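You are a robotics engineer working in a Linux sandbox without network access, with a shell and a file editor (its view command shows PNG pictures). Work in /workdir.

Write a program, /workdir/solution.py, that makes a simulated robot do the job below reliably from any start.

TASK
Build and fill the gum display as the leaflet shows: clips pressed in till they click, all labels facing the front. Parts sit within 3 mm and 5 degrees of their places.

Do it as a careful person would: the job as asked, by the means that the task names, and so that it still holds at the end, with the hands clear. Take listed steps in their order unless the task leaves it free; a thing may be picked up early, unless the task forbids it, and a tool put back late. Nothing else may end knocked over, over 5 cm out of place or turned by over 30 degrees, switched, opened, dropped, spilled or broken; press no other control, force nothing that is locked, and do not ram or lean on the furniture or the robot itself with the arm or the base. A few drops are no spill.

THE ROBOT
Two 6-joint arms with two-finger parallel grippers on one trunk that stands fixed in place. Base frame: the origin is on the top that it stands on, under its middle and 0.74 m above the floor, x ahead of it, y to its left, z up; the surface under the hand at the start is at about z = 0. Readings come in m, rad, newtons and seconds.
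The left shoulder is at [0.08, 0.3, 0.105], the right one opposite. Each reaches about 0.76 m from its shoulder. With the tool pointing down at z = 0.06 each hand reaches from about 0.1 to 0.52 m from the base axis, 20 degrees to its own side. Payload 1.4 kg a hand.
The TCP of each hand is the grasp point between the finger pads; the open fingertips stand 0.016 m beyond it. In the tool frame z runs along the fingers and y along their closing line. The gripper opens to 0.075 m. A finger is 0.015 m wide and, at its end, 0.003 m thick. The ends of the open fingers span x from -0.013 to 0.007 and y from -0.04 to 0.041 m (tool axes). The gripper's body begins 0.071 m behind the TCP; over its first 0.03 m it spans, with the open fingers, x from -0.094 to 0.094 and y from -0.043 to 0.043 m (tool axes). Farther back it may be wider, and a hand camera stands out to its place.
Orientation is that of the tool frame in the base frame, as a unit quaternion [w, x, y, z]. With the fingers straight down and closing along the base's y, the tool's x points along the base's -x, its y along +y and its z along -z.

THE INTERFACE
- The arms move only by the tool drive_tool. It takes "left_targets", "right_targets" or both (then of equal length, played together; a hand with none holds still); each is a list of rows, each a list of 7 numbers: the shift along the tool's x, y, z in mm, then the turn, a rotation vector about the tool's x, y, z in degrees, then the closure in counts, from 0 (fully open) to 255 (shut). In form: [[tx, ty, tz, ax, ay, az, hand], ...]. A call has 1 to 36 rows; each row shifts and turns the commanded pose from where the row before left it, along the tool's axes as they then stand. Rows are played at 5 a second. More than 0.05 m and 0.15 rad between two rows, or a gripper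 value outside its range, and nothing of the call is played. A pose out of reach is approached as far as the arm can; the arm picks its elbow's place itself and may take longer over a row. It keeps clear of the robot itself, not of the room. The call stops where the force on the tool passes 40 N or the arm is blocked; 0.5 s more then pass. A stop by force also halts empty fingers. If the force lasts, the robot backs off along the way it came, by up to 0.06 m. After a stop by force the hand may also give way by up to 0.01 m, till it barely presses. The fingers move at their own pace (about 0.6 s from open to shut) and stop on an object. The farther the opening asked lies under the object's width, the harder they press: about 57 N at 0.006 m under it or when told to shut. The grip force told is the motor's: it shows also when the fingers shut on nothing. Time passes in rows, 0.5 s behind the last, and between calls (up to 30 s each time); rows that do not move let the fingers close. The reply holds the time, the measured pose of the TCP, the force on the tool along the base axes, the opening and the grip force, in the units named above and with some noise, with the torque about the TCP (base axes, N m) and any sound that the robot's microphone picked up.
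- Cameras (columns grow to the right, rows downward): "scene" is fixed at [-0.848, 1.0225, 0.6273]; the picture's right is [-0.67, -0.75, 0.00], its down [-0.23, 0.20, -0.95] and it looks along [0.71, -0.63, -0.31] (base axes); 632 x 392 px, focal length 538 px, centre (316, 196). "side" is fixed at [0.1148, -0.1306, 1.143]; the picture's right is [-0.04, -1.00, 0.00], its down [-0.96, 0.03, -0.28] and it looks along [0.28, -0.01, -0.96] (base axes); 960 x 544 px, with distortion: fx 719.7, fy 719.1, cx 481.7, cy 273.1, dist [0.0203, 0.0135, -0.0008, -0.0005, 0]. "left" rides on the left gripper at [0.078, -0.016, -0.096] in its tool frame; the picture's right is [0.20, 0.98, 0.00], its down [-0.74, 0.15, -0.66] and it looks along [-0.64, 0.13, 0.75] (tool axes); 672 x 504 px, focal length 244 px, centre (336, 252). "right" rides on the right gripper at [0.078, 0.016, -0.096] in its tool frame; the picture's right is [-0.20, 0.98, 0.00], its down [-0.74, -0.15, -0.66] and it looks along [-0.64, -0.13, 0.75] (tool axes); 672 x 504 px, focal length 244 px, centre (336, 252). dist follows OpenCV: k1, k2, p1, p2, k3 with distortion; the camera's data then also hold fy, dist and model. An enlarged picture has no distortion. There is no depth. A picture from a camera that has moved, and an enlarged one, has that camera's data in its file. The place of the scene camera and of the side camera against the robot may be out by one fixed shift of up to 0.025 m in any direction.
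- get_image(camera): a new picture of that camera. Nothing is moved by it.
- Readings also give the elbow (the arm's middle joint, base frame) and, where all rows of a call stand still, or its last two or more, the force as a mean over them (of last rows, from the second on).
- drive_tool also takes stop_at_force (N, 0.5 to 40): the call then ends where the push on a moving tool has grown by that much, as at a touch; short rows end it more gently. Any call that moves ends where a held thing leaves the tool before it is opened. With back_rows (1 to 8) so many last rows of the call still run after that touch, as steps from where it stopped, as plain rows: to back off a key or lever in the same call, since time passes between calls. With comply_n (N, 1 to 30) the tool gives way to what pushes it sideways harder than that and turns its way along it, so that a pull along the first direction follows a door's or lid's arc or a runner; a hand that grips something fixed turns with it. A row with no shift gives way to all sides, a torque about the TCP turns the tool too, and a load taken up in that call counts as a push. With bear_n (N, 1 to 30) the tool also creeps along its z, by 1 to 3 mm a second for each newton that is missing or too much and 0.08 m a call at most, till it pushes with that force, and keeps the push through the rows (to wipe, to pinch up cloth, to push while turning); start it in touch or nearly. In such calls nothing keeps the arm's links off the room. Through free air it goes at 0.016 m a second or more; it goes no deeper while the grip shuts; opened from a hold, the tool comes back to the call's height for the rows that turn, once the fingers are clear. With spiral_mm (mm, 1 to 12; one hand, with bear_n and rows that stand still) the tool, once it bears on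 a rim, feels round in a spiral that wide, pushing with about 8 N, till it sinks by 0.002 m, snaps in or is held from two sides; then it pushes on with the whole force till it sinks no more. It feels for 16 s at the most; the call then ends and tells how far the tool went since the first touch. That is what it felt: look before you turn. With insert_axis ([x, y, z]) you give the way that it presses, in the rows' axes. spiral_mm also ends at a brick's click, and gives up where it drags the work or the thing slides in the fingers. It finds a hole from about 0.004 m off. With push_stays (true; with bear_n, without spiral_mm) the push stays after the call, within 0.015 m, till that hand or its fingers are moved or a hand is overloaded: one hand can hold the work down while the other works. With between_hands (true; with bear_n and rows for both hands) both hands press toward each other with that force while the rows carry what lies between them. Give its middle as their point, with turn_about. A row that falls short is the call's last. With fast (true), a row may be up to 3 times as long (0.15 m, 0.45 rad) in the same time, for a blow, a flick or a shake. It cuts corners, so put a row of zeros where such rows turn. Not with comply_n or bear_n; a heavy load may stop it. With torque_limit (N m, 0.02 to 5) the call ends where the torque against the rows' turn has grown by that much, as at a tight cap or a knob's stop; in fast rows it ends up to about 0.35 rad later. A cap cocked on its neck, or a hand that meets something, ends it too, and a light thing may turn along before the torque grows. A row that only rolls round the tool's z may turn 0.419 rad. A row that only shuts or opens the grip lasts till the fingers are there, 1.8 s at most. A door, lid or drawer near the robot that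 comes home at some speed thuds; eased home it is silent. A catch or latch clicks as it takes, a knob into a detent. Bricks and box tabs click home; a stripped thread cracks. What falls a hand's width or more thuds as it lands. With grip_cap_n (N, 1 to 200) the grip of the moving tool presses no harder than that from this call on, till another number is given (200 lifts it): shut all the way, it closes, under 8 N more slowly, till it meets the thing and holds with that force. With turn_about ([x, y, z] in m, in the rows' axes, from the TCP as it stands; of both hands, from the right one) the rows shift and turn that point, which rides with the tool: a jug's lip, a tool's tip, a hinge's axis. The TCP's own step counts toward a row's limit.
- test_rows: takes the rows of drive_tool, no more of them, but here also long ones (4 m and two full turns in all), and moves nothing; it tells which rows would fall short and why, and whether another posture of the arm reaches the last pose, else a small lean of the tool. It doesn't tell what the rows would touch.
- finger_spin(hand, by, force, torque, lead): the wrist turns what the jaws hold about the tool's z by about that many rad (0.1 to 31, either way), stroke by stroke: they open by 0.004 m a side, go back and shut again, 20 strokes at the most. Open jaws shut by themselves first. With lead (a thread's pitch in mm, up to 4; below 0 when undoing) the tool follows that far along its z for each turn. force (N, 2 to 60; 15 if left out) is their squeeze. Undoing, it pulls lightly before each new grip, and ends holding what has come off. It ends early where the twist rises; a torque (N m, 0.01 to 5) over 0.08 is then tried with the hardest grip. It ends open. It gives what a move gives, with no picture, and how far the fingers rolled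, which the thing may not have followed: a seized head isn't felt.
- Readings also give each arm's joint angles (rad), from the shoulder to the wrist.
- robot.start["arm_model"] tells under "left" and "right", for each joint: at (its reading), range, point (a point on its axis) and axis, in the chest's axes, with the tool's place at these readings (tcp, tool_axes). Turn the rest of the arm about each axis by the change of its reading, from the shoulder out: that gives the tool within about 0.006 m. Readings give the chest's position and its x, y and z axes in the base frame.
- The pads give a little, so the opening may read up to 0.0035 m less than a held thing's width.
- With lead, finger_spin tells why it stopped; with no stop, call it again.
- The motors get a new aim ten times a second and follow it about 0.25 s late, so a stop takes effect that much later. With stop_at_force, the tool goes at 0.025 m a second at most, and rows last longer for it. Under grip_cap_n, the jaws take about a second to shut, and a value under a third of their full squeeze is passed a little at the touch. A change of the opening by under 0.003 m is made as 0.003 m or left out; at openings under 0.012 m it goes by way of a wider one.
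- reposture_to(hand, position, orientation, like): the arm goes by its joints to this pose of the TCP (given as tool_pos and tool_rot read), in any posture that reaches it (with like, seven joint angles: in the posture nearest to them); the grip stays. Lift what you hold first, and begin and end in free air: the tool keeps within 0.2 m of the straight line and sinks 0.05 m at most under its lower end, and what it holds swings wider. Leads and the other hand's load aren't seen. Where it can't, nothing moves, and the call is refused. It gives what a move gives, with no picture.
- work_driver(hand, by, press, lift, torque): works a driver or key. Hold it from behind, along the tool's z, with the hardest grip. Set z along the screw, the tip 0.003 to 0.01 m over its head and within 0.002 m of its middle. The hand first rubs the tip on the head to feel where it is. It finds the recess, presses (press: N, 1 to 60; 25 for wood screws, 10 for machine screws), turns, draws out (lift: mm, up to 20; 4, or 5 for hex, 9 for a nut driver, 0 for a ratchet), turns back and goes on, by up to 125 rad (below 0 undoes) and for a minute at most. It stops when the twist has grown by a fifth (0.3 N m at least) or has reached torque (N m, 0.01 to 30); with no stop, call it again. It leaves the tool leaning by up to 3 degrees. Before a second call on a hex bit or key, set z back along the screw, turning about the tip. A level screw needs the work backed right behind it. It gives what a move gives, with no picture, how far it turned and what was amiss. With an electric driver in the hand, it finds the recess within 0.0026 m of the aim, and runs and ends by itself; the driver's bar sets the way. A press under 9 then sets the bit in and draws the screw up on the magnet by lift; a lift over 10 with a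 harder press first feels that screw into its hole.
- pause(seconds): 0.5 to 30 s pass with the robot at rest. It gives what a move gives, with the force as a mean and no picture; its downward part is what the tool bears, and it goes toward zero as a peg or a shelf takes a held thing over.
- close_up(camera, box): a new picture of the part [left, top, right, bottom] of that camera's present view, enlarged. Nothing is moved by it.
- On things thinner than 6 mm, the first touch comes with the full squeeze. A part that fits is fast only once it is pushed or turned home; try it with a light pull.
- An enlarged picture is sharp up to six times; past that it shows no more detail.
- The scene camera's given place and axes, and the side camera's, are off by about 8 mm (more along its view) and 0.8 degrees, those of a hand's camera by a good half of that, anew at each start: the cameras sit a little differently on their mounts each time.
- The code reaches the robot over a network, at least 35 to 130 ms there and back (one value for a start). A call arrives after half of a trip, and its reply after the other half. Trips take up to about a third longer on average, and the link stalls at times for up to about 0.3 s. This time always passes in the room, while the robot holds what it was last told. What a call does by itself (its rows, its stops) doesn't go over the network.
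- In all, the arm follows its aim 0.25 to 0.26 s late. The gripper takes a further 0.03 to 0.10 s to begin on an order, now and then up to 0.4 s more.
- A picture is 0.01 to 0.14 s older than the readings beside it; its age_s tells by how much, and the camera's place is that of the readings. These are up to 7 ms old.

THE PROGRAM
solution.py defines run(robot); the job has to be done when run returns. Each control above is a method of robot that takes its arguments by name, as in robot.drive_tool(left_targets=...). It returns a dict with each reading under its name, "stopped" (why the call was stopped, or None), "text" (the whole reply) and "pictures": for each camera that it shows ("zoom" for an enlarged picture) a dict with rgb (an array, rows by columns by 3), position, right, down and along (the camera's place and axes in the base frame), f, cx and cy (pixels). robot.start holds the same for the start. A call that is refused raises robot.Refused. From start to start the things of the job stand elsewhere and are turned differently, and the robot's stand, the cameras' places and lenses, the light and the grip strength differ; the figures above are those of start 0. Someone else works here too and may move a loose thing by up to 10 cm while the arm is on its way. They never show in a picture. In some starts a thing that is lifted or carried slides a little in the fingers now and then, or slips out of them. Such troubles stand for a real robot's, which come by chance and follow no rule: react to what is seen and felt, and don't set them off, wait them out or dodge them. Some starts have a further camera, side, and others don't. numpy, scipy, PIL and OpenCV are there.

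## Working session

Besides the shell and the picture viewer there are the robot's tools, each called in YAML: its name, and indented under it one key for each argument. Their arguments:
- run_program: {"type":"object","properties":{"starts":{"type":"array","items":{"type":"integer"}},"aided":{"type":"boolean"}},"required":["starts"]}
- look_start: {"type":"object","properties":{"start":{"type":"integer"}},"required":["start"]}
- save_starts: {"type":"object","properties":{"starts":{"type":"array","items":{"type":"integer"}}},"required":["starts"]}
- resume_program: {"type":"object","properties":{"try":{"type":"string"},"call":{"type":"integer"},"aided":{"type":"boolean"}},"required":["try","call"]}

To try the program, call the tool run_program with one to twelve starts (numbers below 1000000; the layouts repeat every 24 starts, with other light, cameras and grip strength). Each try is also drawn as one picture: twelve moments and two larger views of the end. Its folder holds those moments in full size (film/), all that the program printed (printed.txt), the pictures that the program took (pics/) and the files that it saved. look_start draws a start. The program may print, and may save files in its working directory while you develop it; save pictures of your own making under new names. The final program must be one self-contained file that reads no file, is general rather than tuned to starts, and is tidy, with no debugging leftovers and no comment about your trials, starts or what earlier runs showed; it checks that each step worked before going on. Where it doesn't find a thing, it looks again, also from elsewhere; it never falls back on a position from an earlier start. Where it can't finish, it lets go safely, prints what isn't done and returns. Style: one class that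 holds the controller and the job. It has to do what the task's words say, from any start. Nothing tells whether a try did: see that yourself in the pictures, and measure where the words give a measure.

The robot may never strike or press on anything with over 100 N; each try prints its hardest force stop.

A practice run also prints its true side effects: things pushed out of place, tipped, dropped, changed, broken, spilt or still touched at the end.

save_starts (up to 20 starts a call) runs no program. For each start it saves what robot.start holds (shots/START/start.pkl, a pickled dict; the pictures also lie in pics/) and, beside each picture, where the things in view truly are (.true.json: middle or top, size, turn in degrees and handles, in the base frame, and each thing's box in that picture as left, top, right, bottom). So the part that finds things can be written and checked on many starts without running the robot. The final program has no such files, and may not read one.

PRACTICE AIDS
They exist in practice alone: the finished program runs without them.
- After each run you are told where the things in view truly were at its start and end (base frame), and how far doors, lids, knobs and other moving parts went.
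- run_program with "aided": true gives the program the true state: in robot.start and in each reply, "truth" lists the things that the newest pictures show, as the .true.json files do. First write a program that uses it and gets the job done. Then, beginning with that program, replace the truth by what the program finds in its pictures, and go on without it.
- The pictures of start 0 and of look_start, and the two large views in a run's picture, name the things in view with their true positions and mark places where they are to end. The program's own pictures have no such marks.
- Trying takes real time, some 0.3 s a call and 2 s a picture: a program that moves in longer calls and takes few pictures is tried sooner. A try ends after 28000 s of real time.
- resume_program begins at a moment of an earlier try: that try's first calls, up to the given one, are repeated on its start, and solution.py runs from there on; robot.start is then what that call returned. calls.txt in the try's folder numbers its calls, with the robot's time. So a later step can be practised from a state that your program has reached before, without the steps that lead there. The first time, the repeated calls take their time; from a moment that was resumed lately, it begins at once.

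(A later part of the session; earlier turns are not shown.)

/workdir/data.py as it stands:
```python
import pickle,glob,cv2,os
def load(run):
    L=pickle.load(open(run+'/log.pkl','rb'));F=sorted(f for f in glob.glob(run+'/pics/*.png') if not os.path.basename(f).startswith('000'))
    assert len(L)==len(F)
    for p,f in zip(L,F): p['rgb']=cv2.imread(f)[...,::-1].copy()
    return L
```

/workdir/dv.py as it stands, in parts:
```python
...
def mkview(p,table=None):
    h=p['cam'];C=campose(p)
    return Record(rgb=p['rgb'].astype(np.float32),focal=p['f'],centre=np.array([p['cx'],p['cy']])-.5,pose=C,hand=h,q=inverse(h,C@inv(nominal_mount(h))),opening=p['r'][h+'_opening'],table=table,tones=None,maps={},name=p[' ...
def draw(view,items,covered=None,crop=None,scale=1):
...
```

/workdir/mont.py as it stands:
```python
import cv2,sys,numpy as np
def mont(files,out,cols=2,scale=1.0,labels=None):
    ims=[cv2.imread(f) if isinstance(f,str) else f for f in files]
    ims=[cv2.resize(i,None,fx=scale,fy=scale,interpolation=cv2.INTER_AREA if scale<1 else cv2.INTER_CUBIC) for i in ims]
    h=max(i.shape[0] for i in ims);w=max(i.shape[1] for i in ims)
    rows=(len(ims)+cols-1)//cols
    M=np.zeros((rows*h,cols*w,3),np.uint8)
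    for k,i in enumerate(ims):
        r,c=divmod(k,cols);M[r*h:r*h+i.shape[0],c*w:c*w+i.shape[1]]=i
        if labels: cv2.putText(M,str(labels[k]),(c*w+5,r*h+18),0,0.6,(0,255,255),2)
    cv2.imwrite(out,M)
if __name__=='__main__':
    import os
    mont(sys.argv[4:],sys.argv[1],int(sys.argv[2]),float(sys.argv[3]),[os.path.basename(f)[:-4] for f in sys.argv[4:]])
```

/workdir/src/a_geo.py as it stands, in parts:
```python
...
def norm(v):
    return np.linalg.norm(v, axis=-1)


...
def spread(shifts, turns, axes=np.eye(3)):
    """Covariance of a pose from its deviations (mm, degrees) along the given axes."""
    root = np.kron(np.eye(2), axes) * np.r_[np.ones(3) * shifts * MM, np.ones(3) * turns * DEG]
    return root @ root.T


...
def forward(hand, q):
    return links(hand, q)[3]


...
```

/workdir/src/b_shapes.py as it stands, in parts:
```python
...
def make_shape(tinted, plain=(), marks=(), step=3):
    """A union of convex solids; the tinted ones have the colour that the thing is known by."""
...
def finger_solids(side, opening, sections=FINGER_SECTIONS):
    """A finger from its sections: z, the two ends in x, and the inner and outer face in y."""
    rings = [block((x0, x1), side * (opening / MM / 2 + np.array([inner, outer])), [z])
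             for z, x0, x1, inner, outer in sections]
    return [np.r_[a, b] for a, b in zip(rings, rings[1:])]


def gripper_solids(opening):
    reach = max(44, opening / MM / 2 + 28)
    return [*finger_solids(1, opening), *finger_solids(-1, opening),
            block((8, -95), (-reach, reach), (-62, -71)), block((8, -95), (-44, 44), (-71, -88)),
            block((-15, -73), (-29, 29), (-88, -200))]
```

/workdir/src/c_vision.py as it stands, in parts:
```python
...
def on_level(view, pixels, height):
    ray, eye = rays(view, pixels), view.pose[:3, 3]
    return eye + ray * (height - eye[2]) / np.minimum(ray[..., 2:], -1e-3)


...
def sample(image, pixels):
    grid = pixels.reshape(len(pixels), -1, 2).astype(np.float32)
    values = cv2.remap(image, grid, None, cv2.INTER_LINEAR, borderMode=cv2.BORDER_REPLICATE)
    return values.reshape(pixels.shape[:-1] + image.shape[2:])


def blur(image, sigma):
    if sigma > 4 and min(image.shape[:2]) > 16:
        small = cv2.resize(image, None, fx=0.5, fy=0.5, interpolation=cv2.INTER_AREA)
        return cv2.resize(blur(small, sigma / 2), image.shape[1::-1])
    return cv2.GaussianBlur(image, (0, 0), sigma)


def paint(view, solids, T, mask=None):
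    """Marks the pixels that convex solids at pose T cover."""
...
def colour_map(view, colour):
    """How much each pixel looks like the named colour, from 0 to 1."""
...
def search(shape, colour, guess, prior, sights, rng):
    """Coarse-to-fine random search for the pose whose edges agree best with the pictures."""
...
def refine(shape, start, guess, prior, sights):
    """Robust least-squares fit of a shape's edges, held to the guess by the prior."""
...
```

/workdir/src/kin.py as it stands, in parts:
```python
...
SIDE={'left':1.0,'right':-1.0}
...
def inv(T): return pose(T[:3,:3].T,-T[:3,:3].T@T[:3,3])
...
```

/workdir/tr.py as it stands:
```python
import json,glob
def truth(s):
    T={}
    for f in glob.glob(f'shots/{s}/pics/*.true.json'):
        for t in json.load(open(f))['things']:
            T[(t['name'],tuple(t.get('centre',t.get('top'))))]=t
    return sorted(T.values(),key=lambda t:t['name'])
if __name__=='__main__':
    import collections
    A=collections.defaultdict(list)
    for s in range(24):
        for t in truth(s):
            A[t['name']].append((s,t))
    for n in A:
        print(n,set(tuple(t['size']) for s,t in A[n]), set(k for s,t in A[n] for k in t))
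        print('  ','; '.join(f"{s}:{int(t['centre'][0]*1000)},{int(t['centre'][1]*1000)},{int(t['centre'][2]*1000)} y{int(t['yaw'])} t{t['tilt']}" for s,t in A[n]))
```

View /workdir/start0/pics/000_side.png

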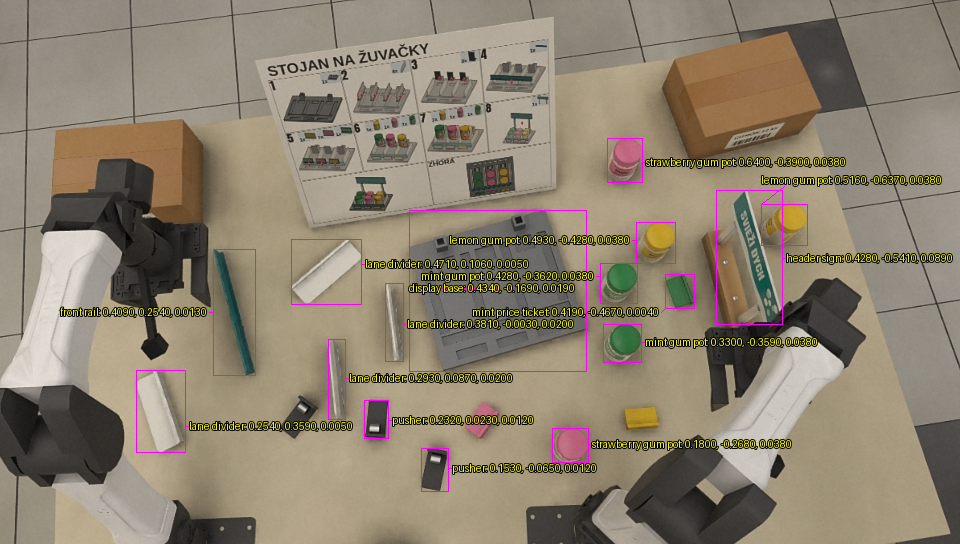

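View /workdir/start0/pics/000_scene.png

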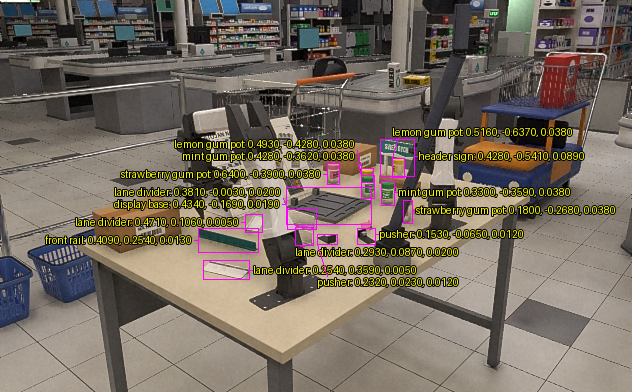

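```bash
cd /workdir && cat src/dev.py src/e3.py src/kin.py src/vis0.py t_mount.py; ls v | head -80; ls runs
```

```text
MOUNT={'right':pose(np.array([[-0.2024,-0.7387,-0.643],[0.9793,-0.1531,-0.1325],[-0.0006,-0.6565,0.7544]]),[.078,.016,-.096]),
       'left':pose(np.array([[0.2024,-0.7387,-0.643],[0.9793,0.1531,0.1325],[0.0006,-0.6565,0.7544]]),[.078,-.016,-.096])}
class Dev:
    def __init__(s,robot):
        s.robot=robot;s.r=robot.start;s.cmd={h:read(h,s.r) for h in SIDE};s.g={h:0 for h in SIDE};s.log=[]
    def drive(s,h,rows,**k):
        s.r=s.robot.drive_tool(**{h+'_targets':rows},**k)
        if s.r['stopped']: print('STOP',s.r['stopped'])
        return s.r
    def goq(s,h,b,g=None):
        if g is not None: s.g[h]=g
        a=ik(h,s.cmd[h]);b=np.array(b,float)
        for n in range(1,99):
            P=[fk(h,a+(b-a)*k/n) for k in range(n+1)]
            rows=[rowof(P[k],P[k+1],s.g[h]) for k in range(n)]
            if all(np.linalg.norm(w[:3])<45 and np.linalg.norm(w[3:6])<8 for w in rows):break
        s.cmd[h]=P[-1]
        for k in range(0,n,36): s.drive(h,rows[k:k+36])
        e=diff(read(h,s.r),P[-1])
        if abs(e).max()>6: print('ERR',h,b,e,s.r['text'][:300])
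    def go(s,h,T,g=None):
        b=ik(h,T)
        if b is None: print('no ik');return False
        s.goq(h,b,g);return True
    def pic(s,c,name,box=None):
        r=s.robot.close_up(camera=c,box=[float(b) for b in box]) if box is not None else s.robot.get_image(camera=c)
        p=dict(r['pictures']['zoom' if box is not None else c]);p['name']=name;p['cam']=c;p['r']={k:v for k,v in s.r.items() if k!='pictures'};p['truth']=r.get('truth')
        s.log.append(p);return p
    def save(s): pickle.dump(s.log,open('log.pkl','wb'))
def run(robot):
    d=Dev(robot);rng=np.random.default_rng(int(abs(robot.start['pictures']['scene']['position'][0])*1e4));truth=robot.start['truth']
    for h in SIDE:
        T=d.cmd[h];a=ik(h,T);c=xf(T,np.array([0,0,-.08]));R=rz(a[0])@ry(-.4)@rz(-a[0])
        d.go(h,pose(R,c+[0,0,.13]-R@c)@T)
    d.goq('left',[1.5,-.2,1.5,1.5,.6,-1.9])
    for h,s in (('right',1),('left',-1)):
        for a1,a5,a6,g in ((-1.5,-.6,1.9,0),(-.8,-.6,1.9,0),(0,-.6,1.9,0),(.8,-.5,1.9,255),(.9,.6,-1.9,255),(0,.6,-1.9,255)):
            d.goq(h,[a1*s,-.2,1.5,1.5,a5*s,a6*s],g);p=d.pic(h,'survey')
            c=[]
            for t in truth:
                X=xf(inv(campose(p)),np.array([t['centre']]));u=proj(p,X)[0]
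                if 50<u[0]<620 and 40<u[1]<200: c.append((t,u,max(45,(max(t['size'])*.5+.03)*244/X[0,2])))
            for k in rng.permutation(len(c))[:2]:
                t,u,w=c[k];d.pic(h,t['name'],[max(0,u[0]-w),max(0,u[1]-w),min(672,u[0]+w),u[1]+w])['thing']=t
        d.goq(h,[-1.3*s,-.2,1.5,1.5,.6*s,-1.9*s])
    for p in d.log: del p['rgb']
    d.save()
import numpy as np, cv2, time, pickle
from scipy.spatial.transform import Rotation
SIDE={'left':1.0,'right':-1.0}
TCP=np.array([0.044,0,0.1663])
FORE=np.hypot(0.245,0.06); BEND=np.arctan2(0.06,0.245)
def rot(v): return cv2.Rodrigues(np.asarray(v,float))[0]
def rotvec(R): return Rotation.from_matrix(R).as_rotvec()
def rx(a): return rot([a,0,0])
def ry(a): return rot([0,a,0])
def rz(a): return rot([0,0,a])
def pose(R=None,p=None):
    T=np.eye(4)
    if R is not None: T[:3,:3]=R
    if p is not None: T[:3,3]=p
    return T
def inv(T): return pose(T[:3,:3].T,-T[:3,:3].T@T[:3,3])
DOWN=np.diag([-1.,1,-1])
def fk(h,a):
    T=pose(rz(a[0]),[0.06,0.3*SIDE[h],0.105])@pose(ry(a[1]),[0.02,0,0])@pose(ry(a[2]-np.pi/2),[0,0,0.264])@pose(ry(a[3]-np.pi/2),[0.245,0,0.06])@pose(rx(-a[4])@DOWN@rz(a[5]),[0,0,-0.074])
    return T@pose(p=TCP)
def ik(h,T):
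    W=T[:3,3]-T[:3,:3]@TCP-[0.06,0.3*SIDE[h],0.105]
    a1=np.arctan2(W[1],W[0]);R=rz(-a1)@T[:3,:3];z=R[:,2]
    a5=-np.arcsin(z[1]);ph=np.arctan2(-z[0],-z[2])
    M=(ry(ph)@rx(-a5)@DOWN).T@R;a6=np.arctan2(M[1,0],M[0,0])
    r=np.hypot(W[0],W[1])-0.02+0.074*np.sin(ph);hh=W[2]+0.074*np.cos(ph)
    c=(r*r+hh*hh-0.264**2-FORE**2)/(2*0.264*FORE)
    if abs(c)>1: return None
    e=np.arccos(c);a2=np.arctan2(r,hh)-np.arctan2(FORE*np.sin(e),0.264+FORE*c);a3=e+BEND
    a=np.array([a1,a2,a3,ph+np.pi-a2-a3,a5,a6])
    if (a<[-2.5,-1.5,0.3,-1.52,-1.52,-2.04]).any() or (a>[2.5,2.0,3.0,1.52,1.52,2.04]).any(): return None
    return a
def joints(h,r):
    q=r[h+'_joint angles'];s=-SIDE[h]
    return np.array([s*q[0],q[1],q[3],q[4],s*(q[5]-np.pi/2),s*q[6]])
def read(h,r):
    w,x,y,z=r[h+'_tool_rot']
    return pose(Rotation.from_quat([x,y,z,w]).as_matrix(),r[h+'_tool_pos'])
def tool(p,yaw=0,tilt=0,lean=0,roll=0):
    d=np.radians
    return pose(rz(d(yaw))@ry(-d(tilt))@rx(d(lean))@DOWN@rz(d(roll)),p)
def diff(A,B):
    return np.r_[(A[:3,3]-B[:3,3])*1000,np.degrees(rotvec(A[:3,:3]@B[:3,:3].T))].round(2)
def rowof(A,B,g):
    D=inv(A)@B
    return [*(D[:3,3]*1000).tolist(),*np.degrees(rotvec(D[:3,:3])).tolist(),g]
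np.set_printoptions(precision=3,suppress=True,linewidth=200)
from scipy.spatial import ConvexHull
from types import SimpleNamespace as NS
def box(x0,x1,y0,y1,z0,z1): return np.array([[x,y,z] for x in (x0,x1) for y in (y0,y1) for z in (z0,z1)],float)
def xf(T,P): return P@T[:3,:3].T+T[:3,3]
def hull_planes(v):
    return np.unique(ConvexHull(v).equations.round(7),axis=0)
def hull_edges(v):
    H=ConvexHull(v);E=[]
    for i,(s,nb) in enumerate(zip(H.simplices,H.neighbors)):
        for k,j in enumerate(nb):
            if j>i and H.equations[i,:3]@H.equations[j,:3]<0.9999:
                a,b=np.delete(s,k);E.append((v[a],v[b],H.equations[i,:3],H.equations[j,:3]))
    return E
def hidden(planes,eye,P,eps=1e-4):
    a=planes[:,:3]@eye+planes[:,3]+eps;b=(P-eye)@planes[:,:3].T
    with np.errstate(divide='ignore',invalid='ignore'): t=-a/b
    lo=np.where(b<0,t,0).max(1).clip(0);hi=np.where(b>=0,t,1).min(1).clip(max=1)
    return lo<hi
def campose(p): 
    R=np.column_stack([p['right'],p['down'],p['along']]);u,_,vt=np.linalg.svd(R)
    return pose(u@vt,p['position'])
def proj(p,X): return X[:,:2]/X[:,2:]*p['f']+[p['cx']-.5,p['cy']-.5]
def samp(img,uv):
    s=uv.shape[:-1];m=uv.reshape(s[0],-1,2).astype(np.float32)
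    return cv2.remap(img,m,None,cv2.INTER_LINEAR,borderMode=cv2.BORDER_REPLICATE).reshape(*s,-1)
from dv import *
M={h:[] for h in SIDE}
for s in range(40):
    d=pickle.load(open(f'shots/{s}/start.pkl','rb'))
    for h in SIDE:
        m=d['arm_model'][h];u,_,vt=np.linalg.svd(np.array(m['tool_axes']).T);T=pose(u@vt,np.array(m['tcp'])+[0,0,.105])
        q=np.array(m['at']);sg=-SIDE[h];q=np.array([sg*q[0],q[1],q[3],q[4],sg*(q[5]-np.pi/2),sg*q[6]])
        M[h].append(np.r_[gap(inv(forward(h,q))@campose(d['pictures'][h]),nominal_mount(h))*U,gap(forward(h,q),T)*U,(inverse(h,T)-q)/DEG])
for h in SIDE: print(np.mean(M[h],0),'\n',np.std(M[h],0))
a.png
b.png
004_start0
005_start0
006_start0
007_start0
007_start1
007_start10
007_start11
007_start2
007_start3
007_start4
007_start5
007_start6
007_start7
007_start8
007_start9
```

```bash
cd /workdir && cat > t1.py <<'E'
from dv import *
for s in range(12):
    L=load(f'runs/007_start{s}')
    out=[]
    for p in L:
        if p['name']=='survey':
            v=mkview(p)
            g=np.stack(np.meshgrid(np.arange(0,672,4),np.arange(0,504,4)),-1).reshape(-1,2)
            P=on_level(v,g,0)
            cov=paint(v,[x*MM for x in gripper_solids(v.opening)],forward(v.hand,v.q))
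            ok=(P[:,0]>.1)&(P[:,0]<.55)&(abs(P[:,1])<.6)&(cov[g[:,1],g[:,0]]==0)
            c=v.rgb[g[ok,1],g[ok,0]]
            out.append(np.median(c,0))
    print(s,' '.join('%d,%d,%d'%tuple(o) for o in out))
L=load('runs/007_start3')
mont([p['rgb'][...,::-1] for p in L if p['name']=='survey'],'v/a.png',4,0.62)
E
python t1.py
```

```text
0 141,127,105 153,138,113 150,135,111 147,133,109 142,127,104 146,132,107 157,147,123 170,160,133 167,156,129 160,148,123 180,169,142 156,149,130
1 118,111,88 120,114,91 116,110,89 122,116,93 116,109,88 116,110,88 117,108,85 128,118,93 125,114,90 111,100,79 125,115,90 119,111,89
2 138,132,128 129,123,116 128,119,110 135,126,116 137,133,127 142,141,143 122,118,107 113,110,99 121,117,106 116,112,101 109,106,96 132,129,116
3 122,128,114 123,130,116 115,123,109 136,145,128 124,130,117 121,126,112 144,133,110 142,131,108 141,130,106 144,131,108 141,130,110 148,137,116
4 104,105,99 102,100,91 104,100,87 116,112,99 98,98,91 100,103,99 121,115,101 118,112,98 115,108,95 124,118,104 128,122,108 138,131,115
5 134,126,106 132,124,104 136,130,108 127,121,102 132,125,106 135,126,104 139,126,107 130,118,101 149,135,113 132,120,100 137,125,110 139,130,117
6 159,144,118 161,146,120 159,145,119 155,141,116 148,136,112 166,151,124 192,172,143 187,168,141 190,170,138 166,148,120 175,157,133 169,156,137
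7 137,123,100 141,127,103 151,138,112 143,130,106 127,114,92 137,123,99 131,122,102 121,114,95 134,125,103 129,121,100 119,115,101 117,114,101
8 134,114,91 130,111,88 124,106,84 127,109,86 118,100,80 116,98,78 132,118,96 124,111,91 138,123,99 135,120,96 133,121,101 119,110,95
9 175,162,130 162,151,120 158,147,118 177,165,132 154,144,115 153,140,111 168,157,128 162,152,124 158,148,119 157,147,118 158,147,122 151,146,126
10 131,122,101 137,129,108 164,155,131 158,149,125 150,140,117 152,143,119 169,164,140 149,144,123 162,157,133 140,135,114 148,144,124 165,161,142
11 149,138,112 160,149,121 160,150,122 150,141,114 151,140,113 152,141,114 158,147,121 149,138,114 145,134,110 133,122,100 152,141,116 151,143,122
```

View /workdir/v/a.png

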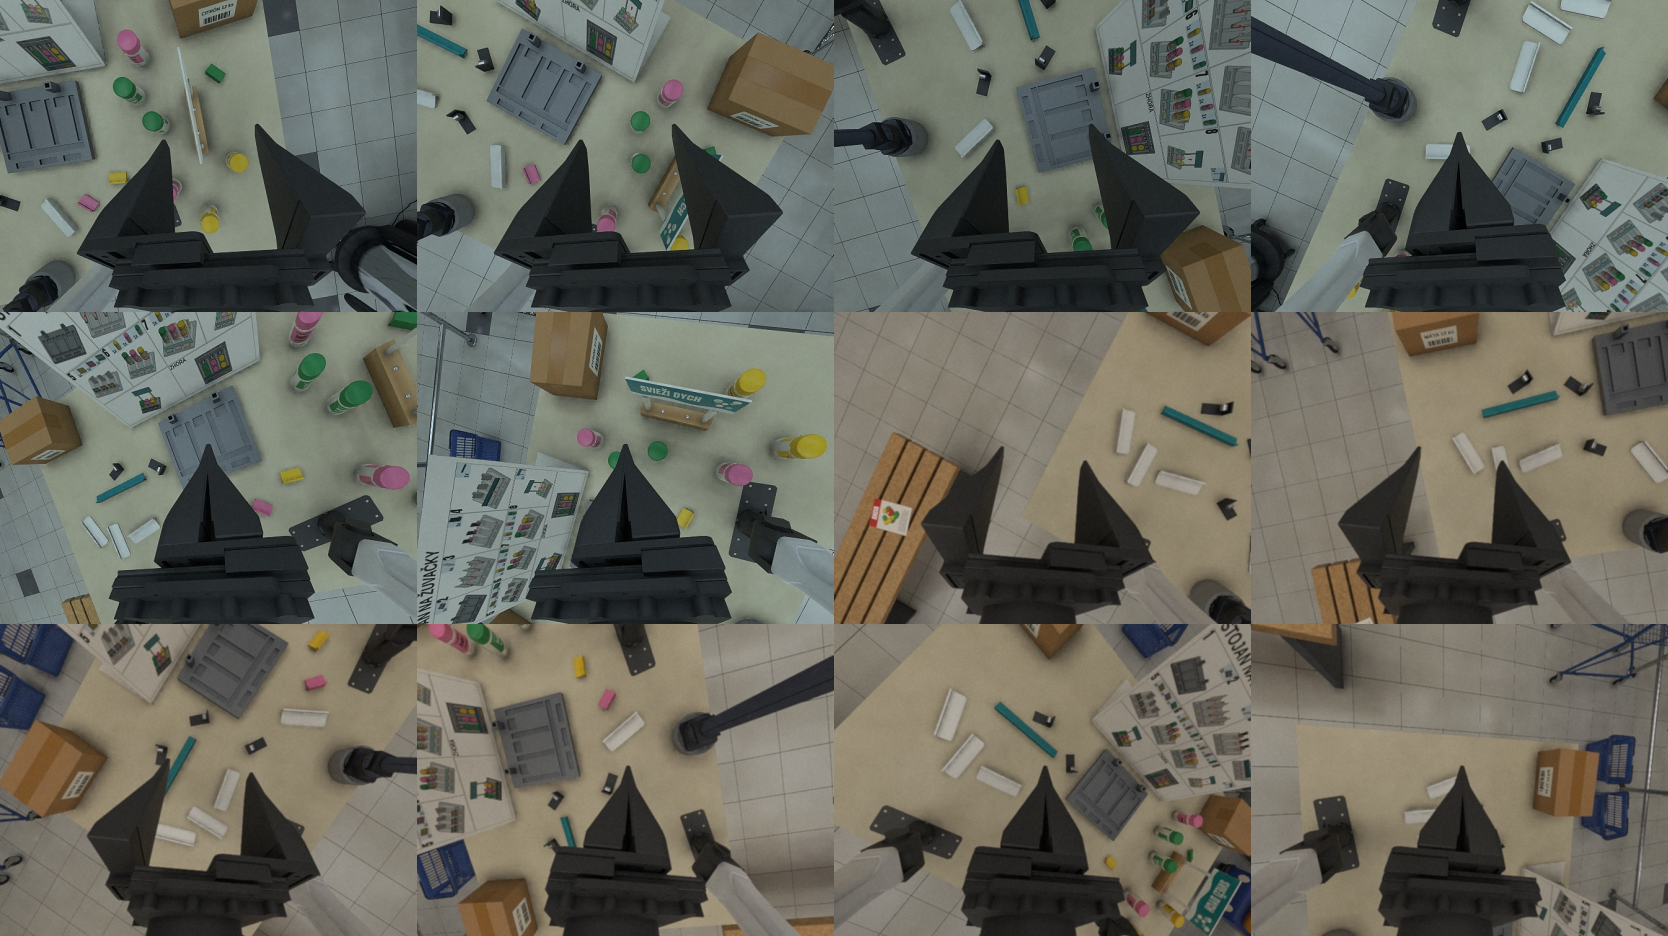

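```bash
cd /workdir && cat > t1.py <<'E'
from dv import *
for s in (0,2,3):
    L=load(f'runs/007_start{s}')
    for p in L:
        v=mkview(p)
        if p['name']=='survey': full=v;continue
        g=np.stack(np.meshgrid(np.arange(8,664,8),np.arange(8,496,8)),-1).astype(float)
        u=(g-v.centre)/v.focal*full.focal+full.centre
        a=sample(blur(v.rgb,4),g);b=sample(blur(full.rgb,1),u)
        print(s,p['cam'],p['name'][:12],v.rgb.shape,'f',round(v.focal),np.median(a/b,(0,1)),a.mean((0,1)),full.rgb.mean((0,1)))
E
python t1.py | head -50
```

```text
0 right display base (504, 672, 3) f 692 [1.02 1.02 1.02] [113.76 107.83  92.99] [112.07 102.92  89.55]
0 right lemon gum po (504, 672, 3) f 1438 [1. 1. 1.] [143.01 125.63  92.  ] [112.07 102.92  89.55]
0 right lemon gum po (504, 672, 3) f 1368 [1.03 1.03 1.03] [140.36 129.67  96.32] [116.86 106.54  91.04]
0 right mint gum pot (504, 672, 3) f 1368 [1. 1. 1.] [123.6  117.38  95.81] [116.86 106.54  91.04]
0 right pusher (504, 672, 3) f 1368 [1.06 1.07 1.06] [157.24 142.65 118.99] [114.84 105.81  92.21]
0 right lane divider (504, 672, 3) f 1160 [1.08 1.08 1.08] [144.4  132.36 113.55] [114.84 105.81  92.21]
0 right front rail (504, 672, 3) f 763 [1.1 1.1 1.1] [149.91 138.2  114.57] [114.6  105.65  92.78]
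0 right lane divider (504, 672, 3) f 1146 [1.09 1.1  1.1 ] [149.09 135.06 112.29] [114.6  105.65  92.78]
0 right mint price t (504, 672, 3) f 1368 [1.16 1.16 1.16] [129.7  119.51  90.57] [115.37 105.53  90.82]
0 right mint gum pot (504, 672, 3) f 1280 [1.08 1.08 1.08] [122.14 121.39  93.45] [115.37 105.53  90.82]
0 right lemon gum po (504, 672, 3) f 1368 [1.07 1.07 1.07] [151.66 139.72 108.75] [121.34 110.56  95.24]
0 right header sign (504, 672, 3) f 716 [1.2 1.2 1.2] [162.2  146.91 116.47] [121.34 110.56  95.24]
0 left front rail (504, 672, 3) f 767 [1.05 1.05 1.05] [153.56 146.29 122.55] [127.66 119.37 103.26]
0 left front rail (504, 672, 3) f 781 [0.91 0.91 0.91] [145.14 136.82 113.53] [136.5  129.09 113.72]
0 left lane divider (504, 672, 3) f 1186 [0.87 0.87 0.87] [145.14 136.47 115.29] [136.5  129.09 113.72]
0 left pusher (504, 672, 3) f 1368 [0.97 0.97 0.97] [149.55 139.98 117.14] [130.07 122.8  109.15]
0 left lane divider (504, 672, 3) f 1157 [0.87 0.87 0.87] [123.95 117.38 101.37] [130.07 122.8  109.15]
0 left mint gum pot (504, 672, 3) f 1368 [0.93 0.93 0.93] [124.92 126.86  96.92] [130.15 123.1  108.64]
0 left strawberry g (504, 672, 3) f 1368 [0.89 0.88 0.88] [141.61 122.28 103.55] [130.15 123.1  108.64]
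0 left lane divider (504, 672, 3) f 1258 [0.99 0.99 0.99] [165.03 155.82 132.66] [139.13 131.78 115.21]
0 left front rail (504, 672, 3) f 734 [0.91 0.9  0.9 ] [155.55 147.07 123.27] [139.13 131.78 115.21]
2 right lemon gum po (504, 672, 3) f 1368 [0.97 0.97 0.97] [103.77  98.    84.27] [102.22  98.6   98.31]
2 right mint gum pot (504, 672, 3) f 1368 [0.99 0.99 0.99] [97.44 98.72 86.64] [102.22  98.6   98.31]
2 right strawberry g (504, 672, 3) f 1368 [0.9 0.9 0.9] [115.91 104.77  99.93] [105.61 101.95 100.58]
2 right mint gum pot (504, 672, 3) f 1368 [0.92 0.92 0.92] [106.9  104.47  89.46] [105.61 101.95 100.58]
2 right lane divider (504, 672, 3) f 1188 [0.87 0.86 0.87] [121.58 116.27 109.7 ] [110.57 107.35 106.33]
2 right strawberry g (504, 672, 3) f 1368 [0.83 0.83 0.83] [109.22 100.14  94.59] [110.57 107.35 106.33]
2 left lane divider (504, 672, 3) f 1202 [1.01 1.01 1.01] [134.21 132.79 123.11] [98.25 97.91 93.56]
2 left lane divider (504, 672, 3) f 1201 [0.95 0.95 0.95] [121.3  119.79 111.  ] [98.25 97.91 93.56]
2 left lane divider (504, 672, 3) f 1185 [1.07 1.07 1.07] [127.03 124.17 112.74] [91.07 89.64 83.73]
2 left pusher (504, 672, 3) f 1368 [0.99 0.98 0.98] [110.94 107.89  96.51] [91.07 89.64 83.73]
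2 left strawberry g (504, 672, 3) f 1368 [0.92 0.92 0.92] [113.34 105.21  97.96] [102.71 102.86  98.72]
2 left mint gum pot (504, 672, 3) f 1368 [0.9 0.9 0.9] [100.28 101.01  85.44] [102.71 102.86  98.72]
2 left lemon gum po (504, 672, 3) f 1368 [0.99 0.99 0.99] [100.4  104.69  89.35] [98.28 98.6  95.26]
2 left header sign (504, 672, 3) f 668 [1.06 1.06 1.06] [114.29 112.66 100.18] [98.28 98.6  95.26]
2 left display base (504, 672, 3) f 695 [1.2 1.2 1.2] [96.72 98.01 94.88] [83.21 83.16 79.71]
2 left lane divider (504, 672, 3) f 1034 [1.14 1.14 1.14] [124.93 123.55 115.17] [83.21 83.16 79.71]
2 left pusher (504, 672, 3) f 1368 [0.92 0.92 0.91] [110.21 109.04  99.07] [101.38 101.25  96.74]
2 left lane divider (504, 672, 3) f 1132 [0.9 0.9 0.9] [120.89 119.26 110.02] [101.38 101.25  96.74]
3 right header sign (504, 672, 3) f 700 [0.96 0.96 0.96] [106.77 115.8   99.79] [90.67 98.61 93.44]
3 right mint price t (504, 672, 3) f 1368 [1.01 1.01 1.01] [121.87 132.31 116.37] [90.67 98.61 93.44]
3 right pusher (504, 672, 3) f 1368 [1.01 1.01 1.01] [107.86 119.48 110.47] [ 93.56 100.41  93.84]
3 right display base (504, 672, 3) f 700 [0.99 0.99 0.99] [ 98.86 108.9  105.48] [ 93.56 100.41  93.84]
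3 right lane divider (504, 672, 3) f 1171 [1.02 1.02 1.02] [123.77 132.74 120.24] [84.27 91.48 86.2 ]
3 right pusher (504, 672, 3) f 1368 [1.1 1.1 1.1] [112.94 121.95 112.11] [84.27 91.48 86.2 ]
3 right lane divider (504, 672, 3) f 1124 [0.89 0.89 0.89] [122.96 133.08 123.47] [101.76 111.36 105.98]
3 right front rail (504, 672, 3) f 788 [0.89 0.89 0.88] [109.97 121.13 109.29] [101.76 111.36 105.98]
3 right mint gum pot (504, 672, 3) f 1172 [0.98 0.97 0.97] [87.29 99.77 80.69] [100.72 108.26 100.98]
3 right mint gum pot (504, 672, 3) f 1230 [0.95 0.95 0.95] [101.58 115.15  98.47] [100.72 108.26 100.98]
3 right mint price t (504, 672, 3) f 1368 [0.93 0.93 0.93] [109.   121.24 108.32] [103.1  110.67 102.85]
```

```bash
cd /workdir && cat >> src/c_vision.py <<'E'
def table_colour(views):
    """The yellowest of the colours that fill much of the table in these pictures."""
    logs = []
    for view in views:
        grid = np.mgrid[0:view.rgb.shape[1]:4, 0:view.rgb.shape[0] * 2 // 3:4].reshape(2, -1).T
        x, y, _ = on_level(view, grid, 0).T
        column, row = grid[(x > 0.05) & (x < 0.5) & (abs(y) < 0.55)].T
        logs.append(np.log(blur(view.rgb, 1.5)[row, column] + 1))
    logs = np.concatenate(logs)
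    logs = logs[logs[:, 1] > np.median(logs[:, 1]) - 0.4]
    hues = logs[:, ::2] - logs[:, 1:2]
    seeds = hues[::max(1, len(hues) // 400)]
    near = cdist(seeds, hues) < 0.025
    common = near.sum(1) > 0.4 * near.sum(1).max()
    hue = seeds[np.where(common, seeds[:, 0] - seeds[:, 1], -9).argmax()]
    for _ in range(8):
        near = norm(hues - hue) < 0.035
        hue = hues[near].mean(0)
    return np.exp(np.median(logs[near], 0)) - 1


def exposed(table, rgb):
    """The table's colour at the exposure of this picture."""
    ratio = np.log((blur(rgb, 1.5)[::4, ::4].reshape(-1, 3) + 1) / (table + 1))
    alike = (np.ptp(ratio, axis=1) < 0.05) & (abs(ratio[:, 1]) < 0.5)
    return table * np.exp(np.percentile(ratio[alike, 1], 55)) if alike.mean() > 0.03 else table


E
cat >> dv.py <<'E'
def views_of(s,run='007'):
    V=[mkview(p) for p in load(f'runs/{run}_start{s}')]
    for h in SIDE:
        t=table_colour([v for v in V if v.hand==h and v.name=='survey'])
        for v in V:
            if v.hand==h: v.table=exposed(t,v.rgb)
    return V
E
cat > t1.py <<'E'
from dv import *
ims=[]
for s in (0,2,3,4,7,10):
    V=views_of(s);S=[v for v in V if v.name=='survey']
    print(s,S[0].table,S[-1].table)
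    for v in (S[1],S[9]):
        im=(v.rgb/v.table*150).clip(0,255).astype(np.uint8)[...,::-1]
        col={'table':(90,120,120),'white':(255,255,255),'grey':(160,110,110),'black':(0,0,130),'teal':(200,200,0),'mint':(0,255,0),'strawberry':(255,0,255),'lemon':(0,255,255),'brown':(0,100,200)}
        m=sum(colour_map(v,c)[...,None]*np.array(k) for c,k in col.items()).clip(0,255).astype(np.uint8)
        ims+=[im[:340],m[:340]]
mont(ims,'v/a.png',4,0.62)
E
python t1.py
```

```text
0 [154.15 139.46 114.77] [161.7  151.15 125.53]
2 [148.9  140.91 129.57] [132.07 128.89 116.11]
3 [131.7  139.54 123.72] [146.06 134.92 110.82]
4 [123.89 120.92 105.29] [141.57 134.68 118.25]
7 [142.9  129.84 105.29] [121.06 113.19  93.1 ]
10 [147.48 139.12 117.12] [169.74 164.02 140.25]
```

View /workdir/v/a.png

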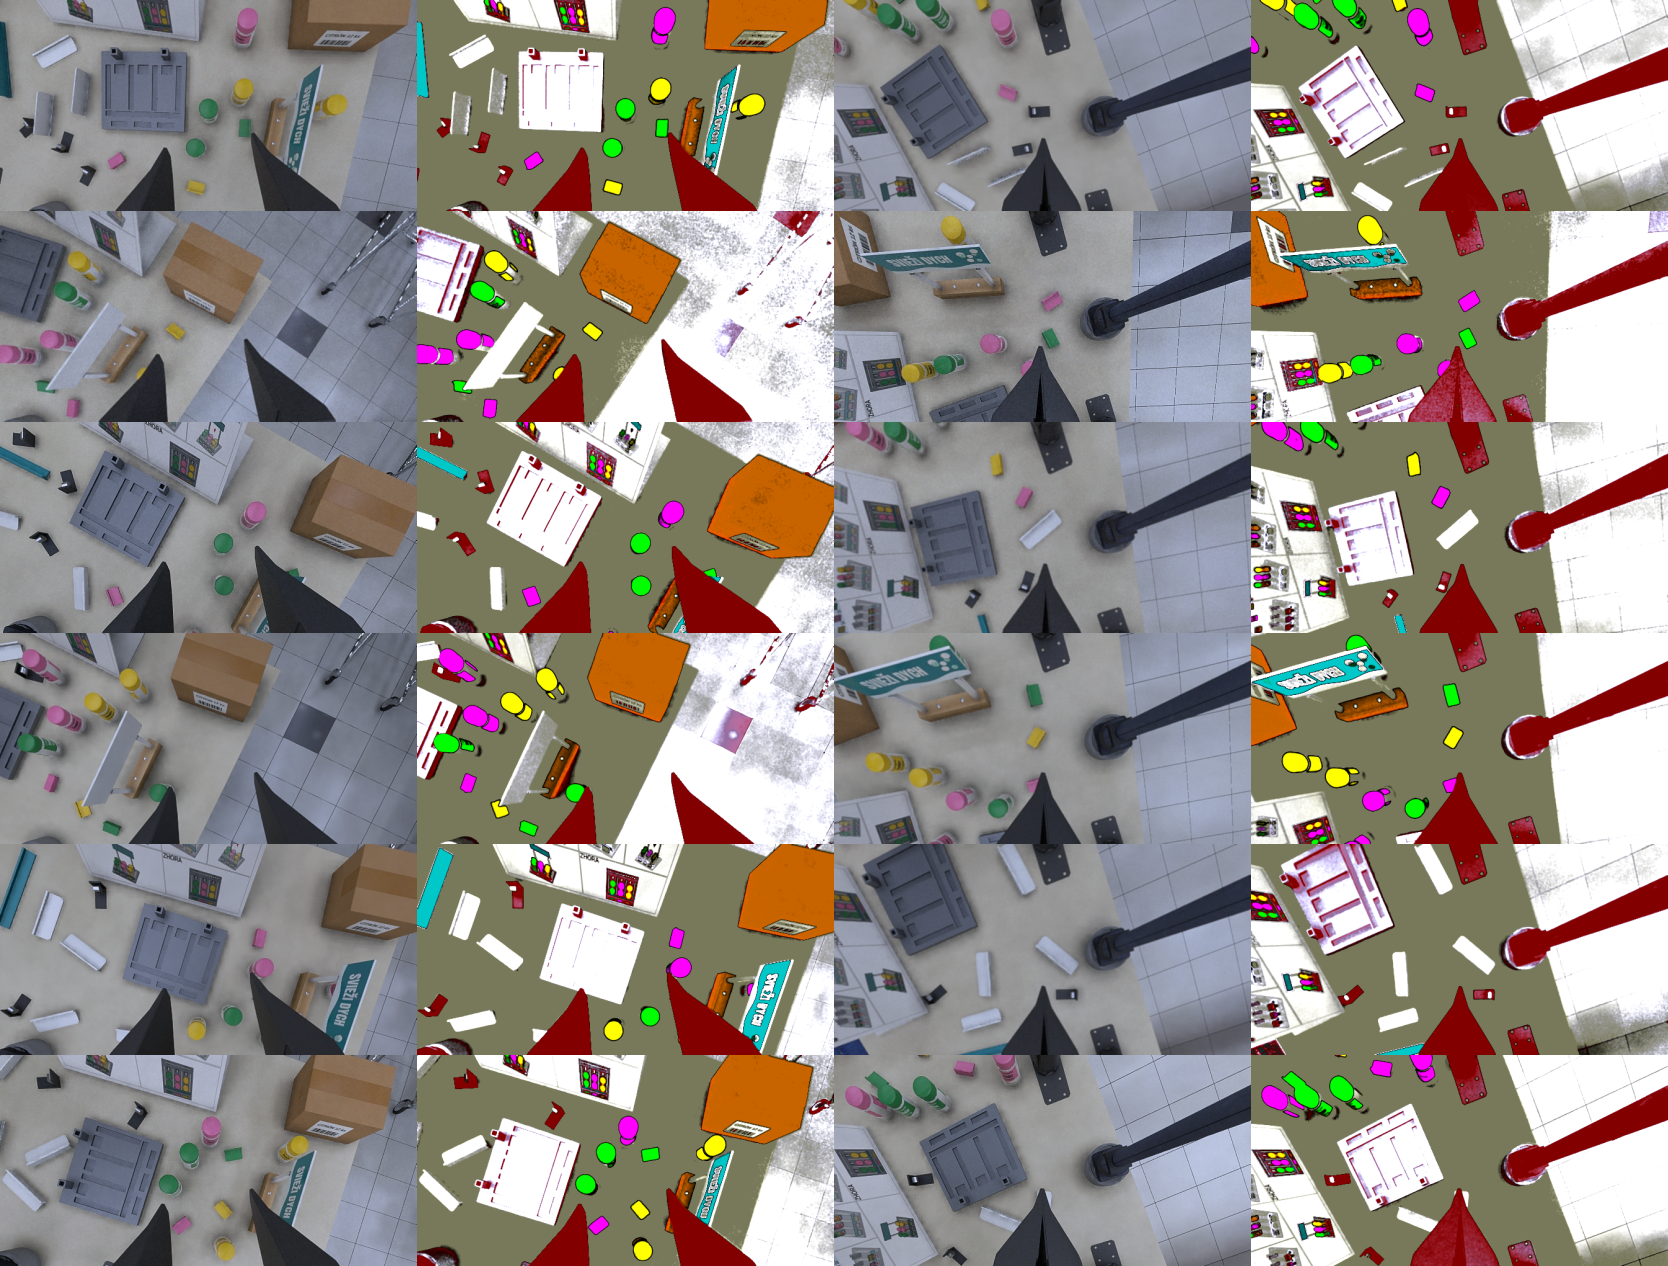

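```bash
cd /workdir && cat > t1.py <<'E'
from dv import *
rng=np.random.default_rng(0)
def finger_shape(opening,n=2):
    f=[finger_solids(s,opening) for s in (1,-1)]
    sh=make_shape(f[0]+f[1],step=1.5)
    sh.edges=sh.edges[(sh.edges[:,2]>-0.029)&((abs(sh.edges[:,5])>.1)|(sh.edges[:,2]>.015))];sh.centre=np.zeros(3)
    return sh
ims=[]
for s in (0,2,3):
    V=views_of(s);S=[v for v in V if v.name=='survey']
    for v in S:
        t0=time.time()
        sh=finger_shape(v.opening);T=forward(v.hand,v.q);z=np.zeros((504,672),np.uint8)
        prior=spread(4,.5)
        a=search(sh,'dark',T,prior,[(v,z)],rng);t1=time.time()
        r=refine(sh,a,T,prior,[(v,z)])
        print(s,v.hand,v.opening,gap(inv(T)@r.pose,np.eye(4))*U,'%.2f'%r.quality,r.count,'%.2f %.2f'%(t1-t0,time.time()-t1))
        if v in (S[0],S[3],S[9]) if 0 else any(v is k for k in (S[0],S[3],S[7])): ims.append(draw(v,[(sh,r.pose)],crop=520))
mont(ims[:6],'v/a.png',3)
E
python t1.py
```

```text
0 right 0.075 [-0.94 -0.52 -5.55  0.72  0.32 -0.73] 0.66 222 0.09 0.01
0 right 0.075 [-1.1  -0.45 -5.14  0.67  0.31 -0.68] 0.71 222 0.08 0.01
0 right 0.075 [-1.21 -0.42 -4.78  0.66  0.03 -0.68] 0.69 222 0.08 0.01
0 right 0.0 [-0.5   0.13 -8.7  -0.02  0.41 -0.07] 0.71 124 0.07 0.01
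0 right 0.0 [ 0.29  0.28 -9.59  0.03  0.47 -0.05] 0.74 124 0.07 0.01
0 right 0.0 [-0.07  0.18 -9.13  0.01  0.4  -0.08] 0.72 124 0.07 0.01
0 left 0.075 [-4.62  1.16  1.65 -0.1   0.37  0.56] 0.61 222 0.08 0.01
0 left 0.075 [-4.99  1.39  3.79 -0.35  0.18  1.03] 0.68 222 0.08 0.01
0 left 0.075 [-4.86  1.41  3.33 -0.46  0.18  0.99] 0.64 222 0.08 0.01
0 left 0.0 [-2.03  0.45 -2.91  0.15  0.11  0.09] 0.64 124 0.07 0.01
0 left 0.0 [-1.92  0.44 -3.16  0.17  0.14  0.07] 0.72 124 0.07 0.01
0 left 0.0 [-2.14  0.49 -2.87  0.19  0.1   0.08] 0.68 124 0.07 0.01
2 right 0.0749 [ 4.89 -5.2  -7.74  0.5   0.18  0.04] 0.59 222 0.08 0.01
2 right 0.0749 [ 4.51 -5.63 -5.48  1.27  0.1  -0.44] 0.63 222 0.07 0.01
2 right 0.0749 [ 4.17 -5.59 -4.01  1.15  0.09 -0.52] 0.66 222 0.08 0.01
2 right 0.0 [ 2.94 -5.33 -4.48  0.36  0.48 -0.14] 0.75 120 0.07 0.01
2 right 0.0 [ 2.82 -5.33 -4.37  0.39  0.5  -0.08] 0.71 120 0.06 0.01
2 right 0.0 [ 2.83 -5.39 -4.28  0.42  0.52 -0.28] 0.69 120 0.06 0.01
2 left 0.0749 [ 1.73 -2.52 -1.99 -0.47  0.12  0.94] 0.68 222 0.08 0.01
2 left 0.0749 [ 1.86 -2.49 -2.35 -0.62  0.39  0.88] 0.72 222 0.07 0.01
2 left 0.0749 [ 1.7  -2.58 -1.81 -0.46  0.16  0.9 ] 0.72 222 0.07 0.01
2 left 0.0 [ 3.2  -3.28 -6.68  0.    0.43  0.03] 0.79 124 0.06 0.01
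2 left 0.0 [ 3.45 -3.26 -7.07 -0.11  0.51  0.09] 0.74 124 0.06 0.01
2 left 0.0 [ 3.15 -3.3  -6.7   0.06  0.42 -0.02] 0.73 124 0.06 0.01
3 right 0.075 [ 8.05  2.1  -6.98  0.37  0.14 -0.55] 0.69 222 0.07 0.01
3 right 0.075 [ 7.84  2.13 -6.71  0.15 -0.05 -0.54] 0.68 222 0.08 0.01
3 right 0.075 [ 7.9   2.2  -6.51  0.23 -0.05 -0.53] 0.67 222 0.07 0.01
3 right 0.0 [ 7.3   2.46 -7.95 -0.32  0.56  0.02] 0.70 124 0.07 0.01
3 right 0.0 [ 7.36  2.48 -8.01 -0.38  0.58 -0.03] 0.72 124 0.07 0.01
3 right 0.0 [ 7.14  2.39 -7.7  -0.23  0.62 -0.06] 0.69 124 0.07 0.01
3 left 0.075 [-5.4   3.11 -0.64 -1.18  0.18  0.63] 0.64 222 0.08 0.01
3 left 0.075 [-4.76  2.51 -4.09 -0.63  0.33 -0.28] 0.58 222 0.07 0.01
3 left 0.075 [-5.32  2.88 -1.48 -0.68  0.5   0.43] 0.58 222 0.08 0.01
3 left 0.0 [-4.16  2.15 -4.58 -0.58  0.3   0.09] 0.64 124 0.06 0.01
3 left 0.0 [-4.2   2.14 -4.53 -0.64  0.31  0.04] 0.63 124 0.06 0.01
3 left 0.0 [-4.23  2.17 -4.36 -0.61  0.27  0.02] 0.67 124 0.06 0.01
```

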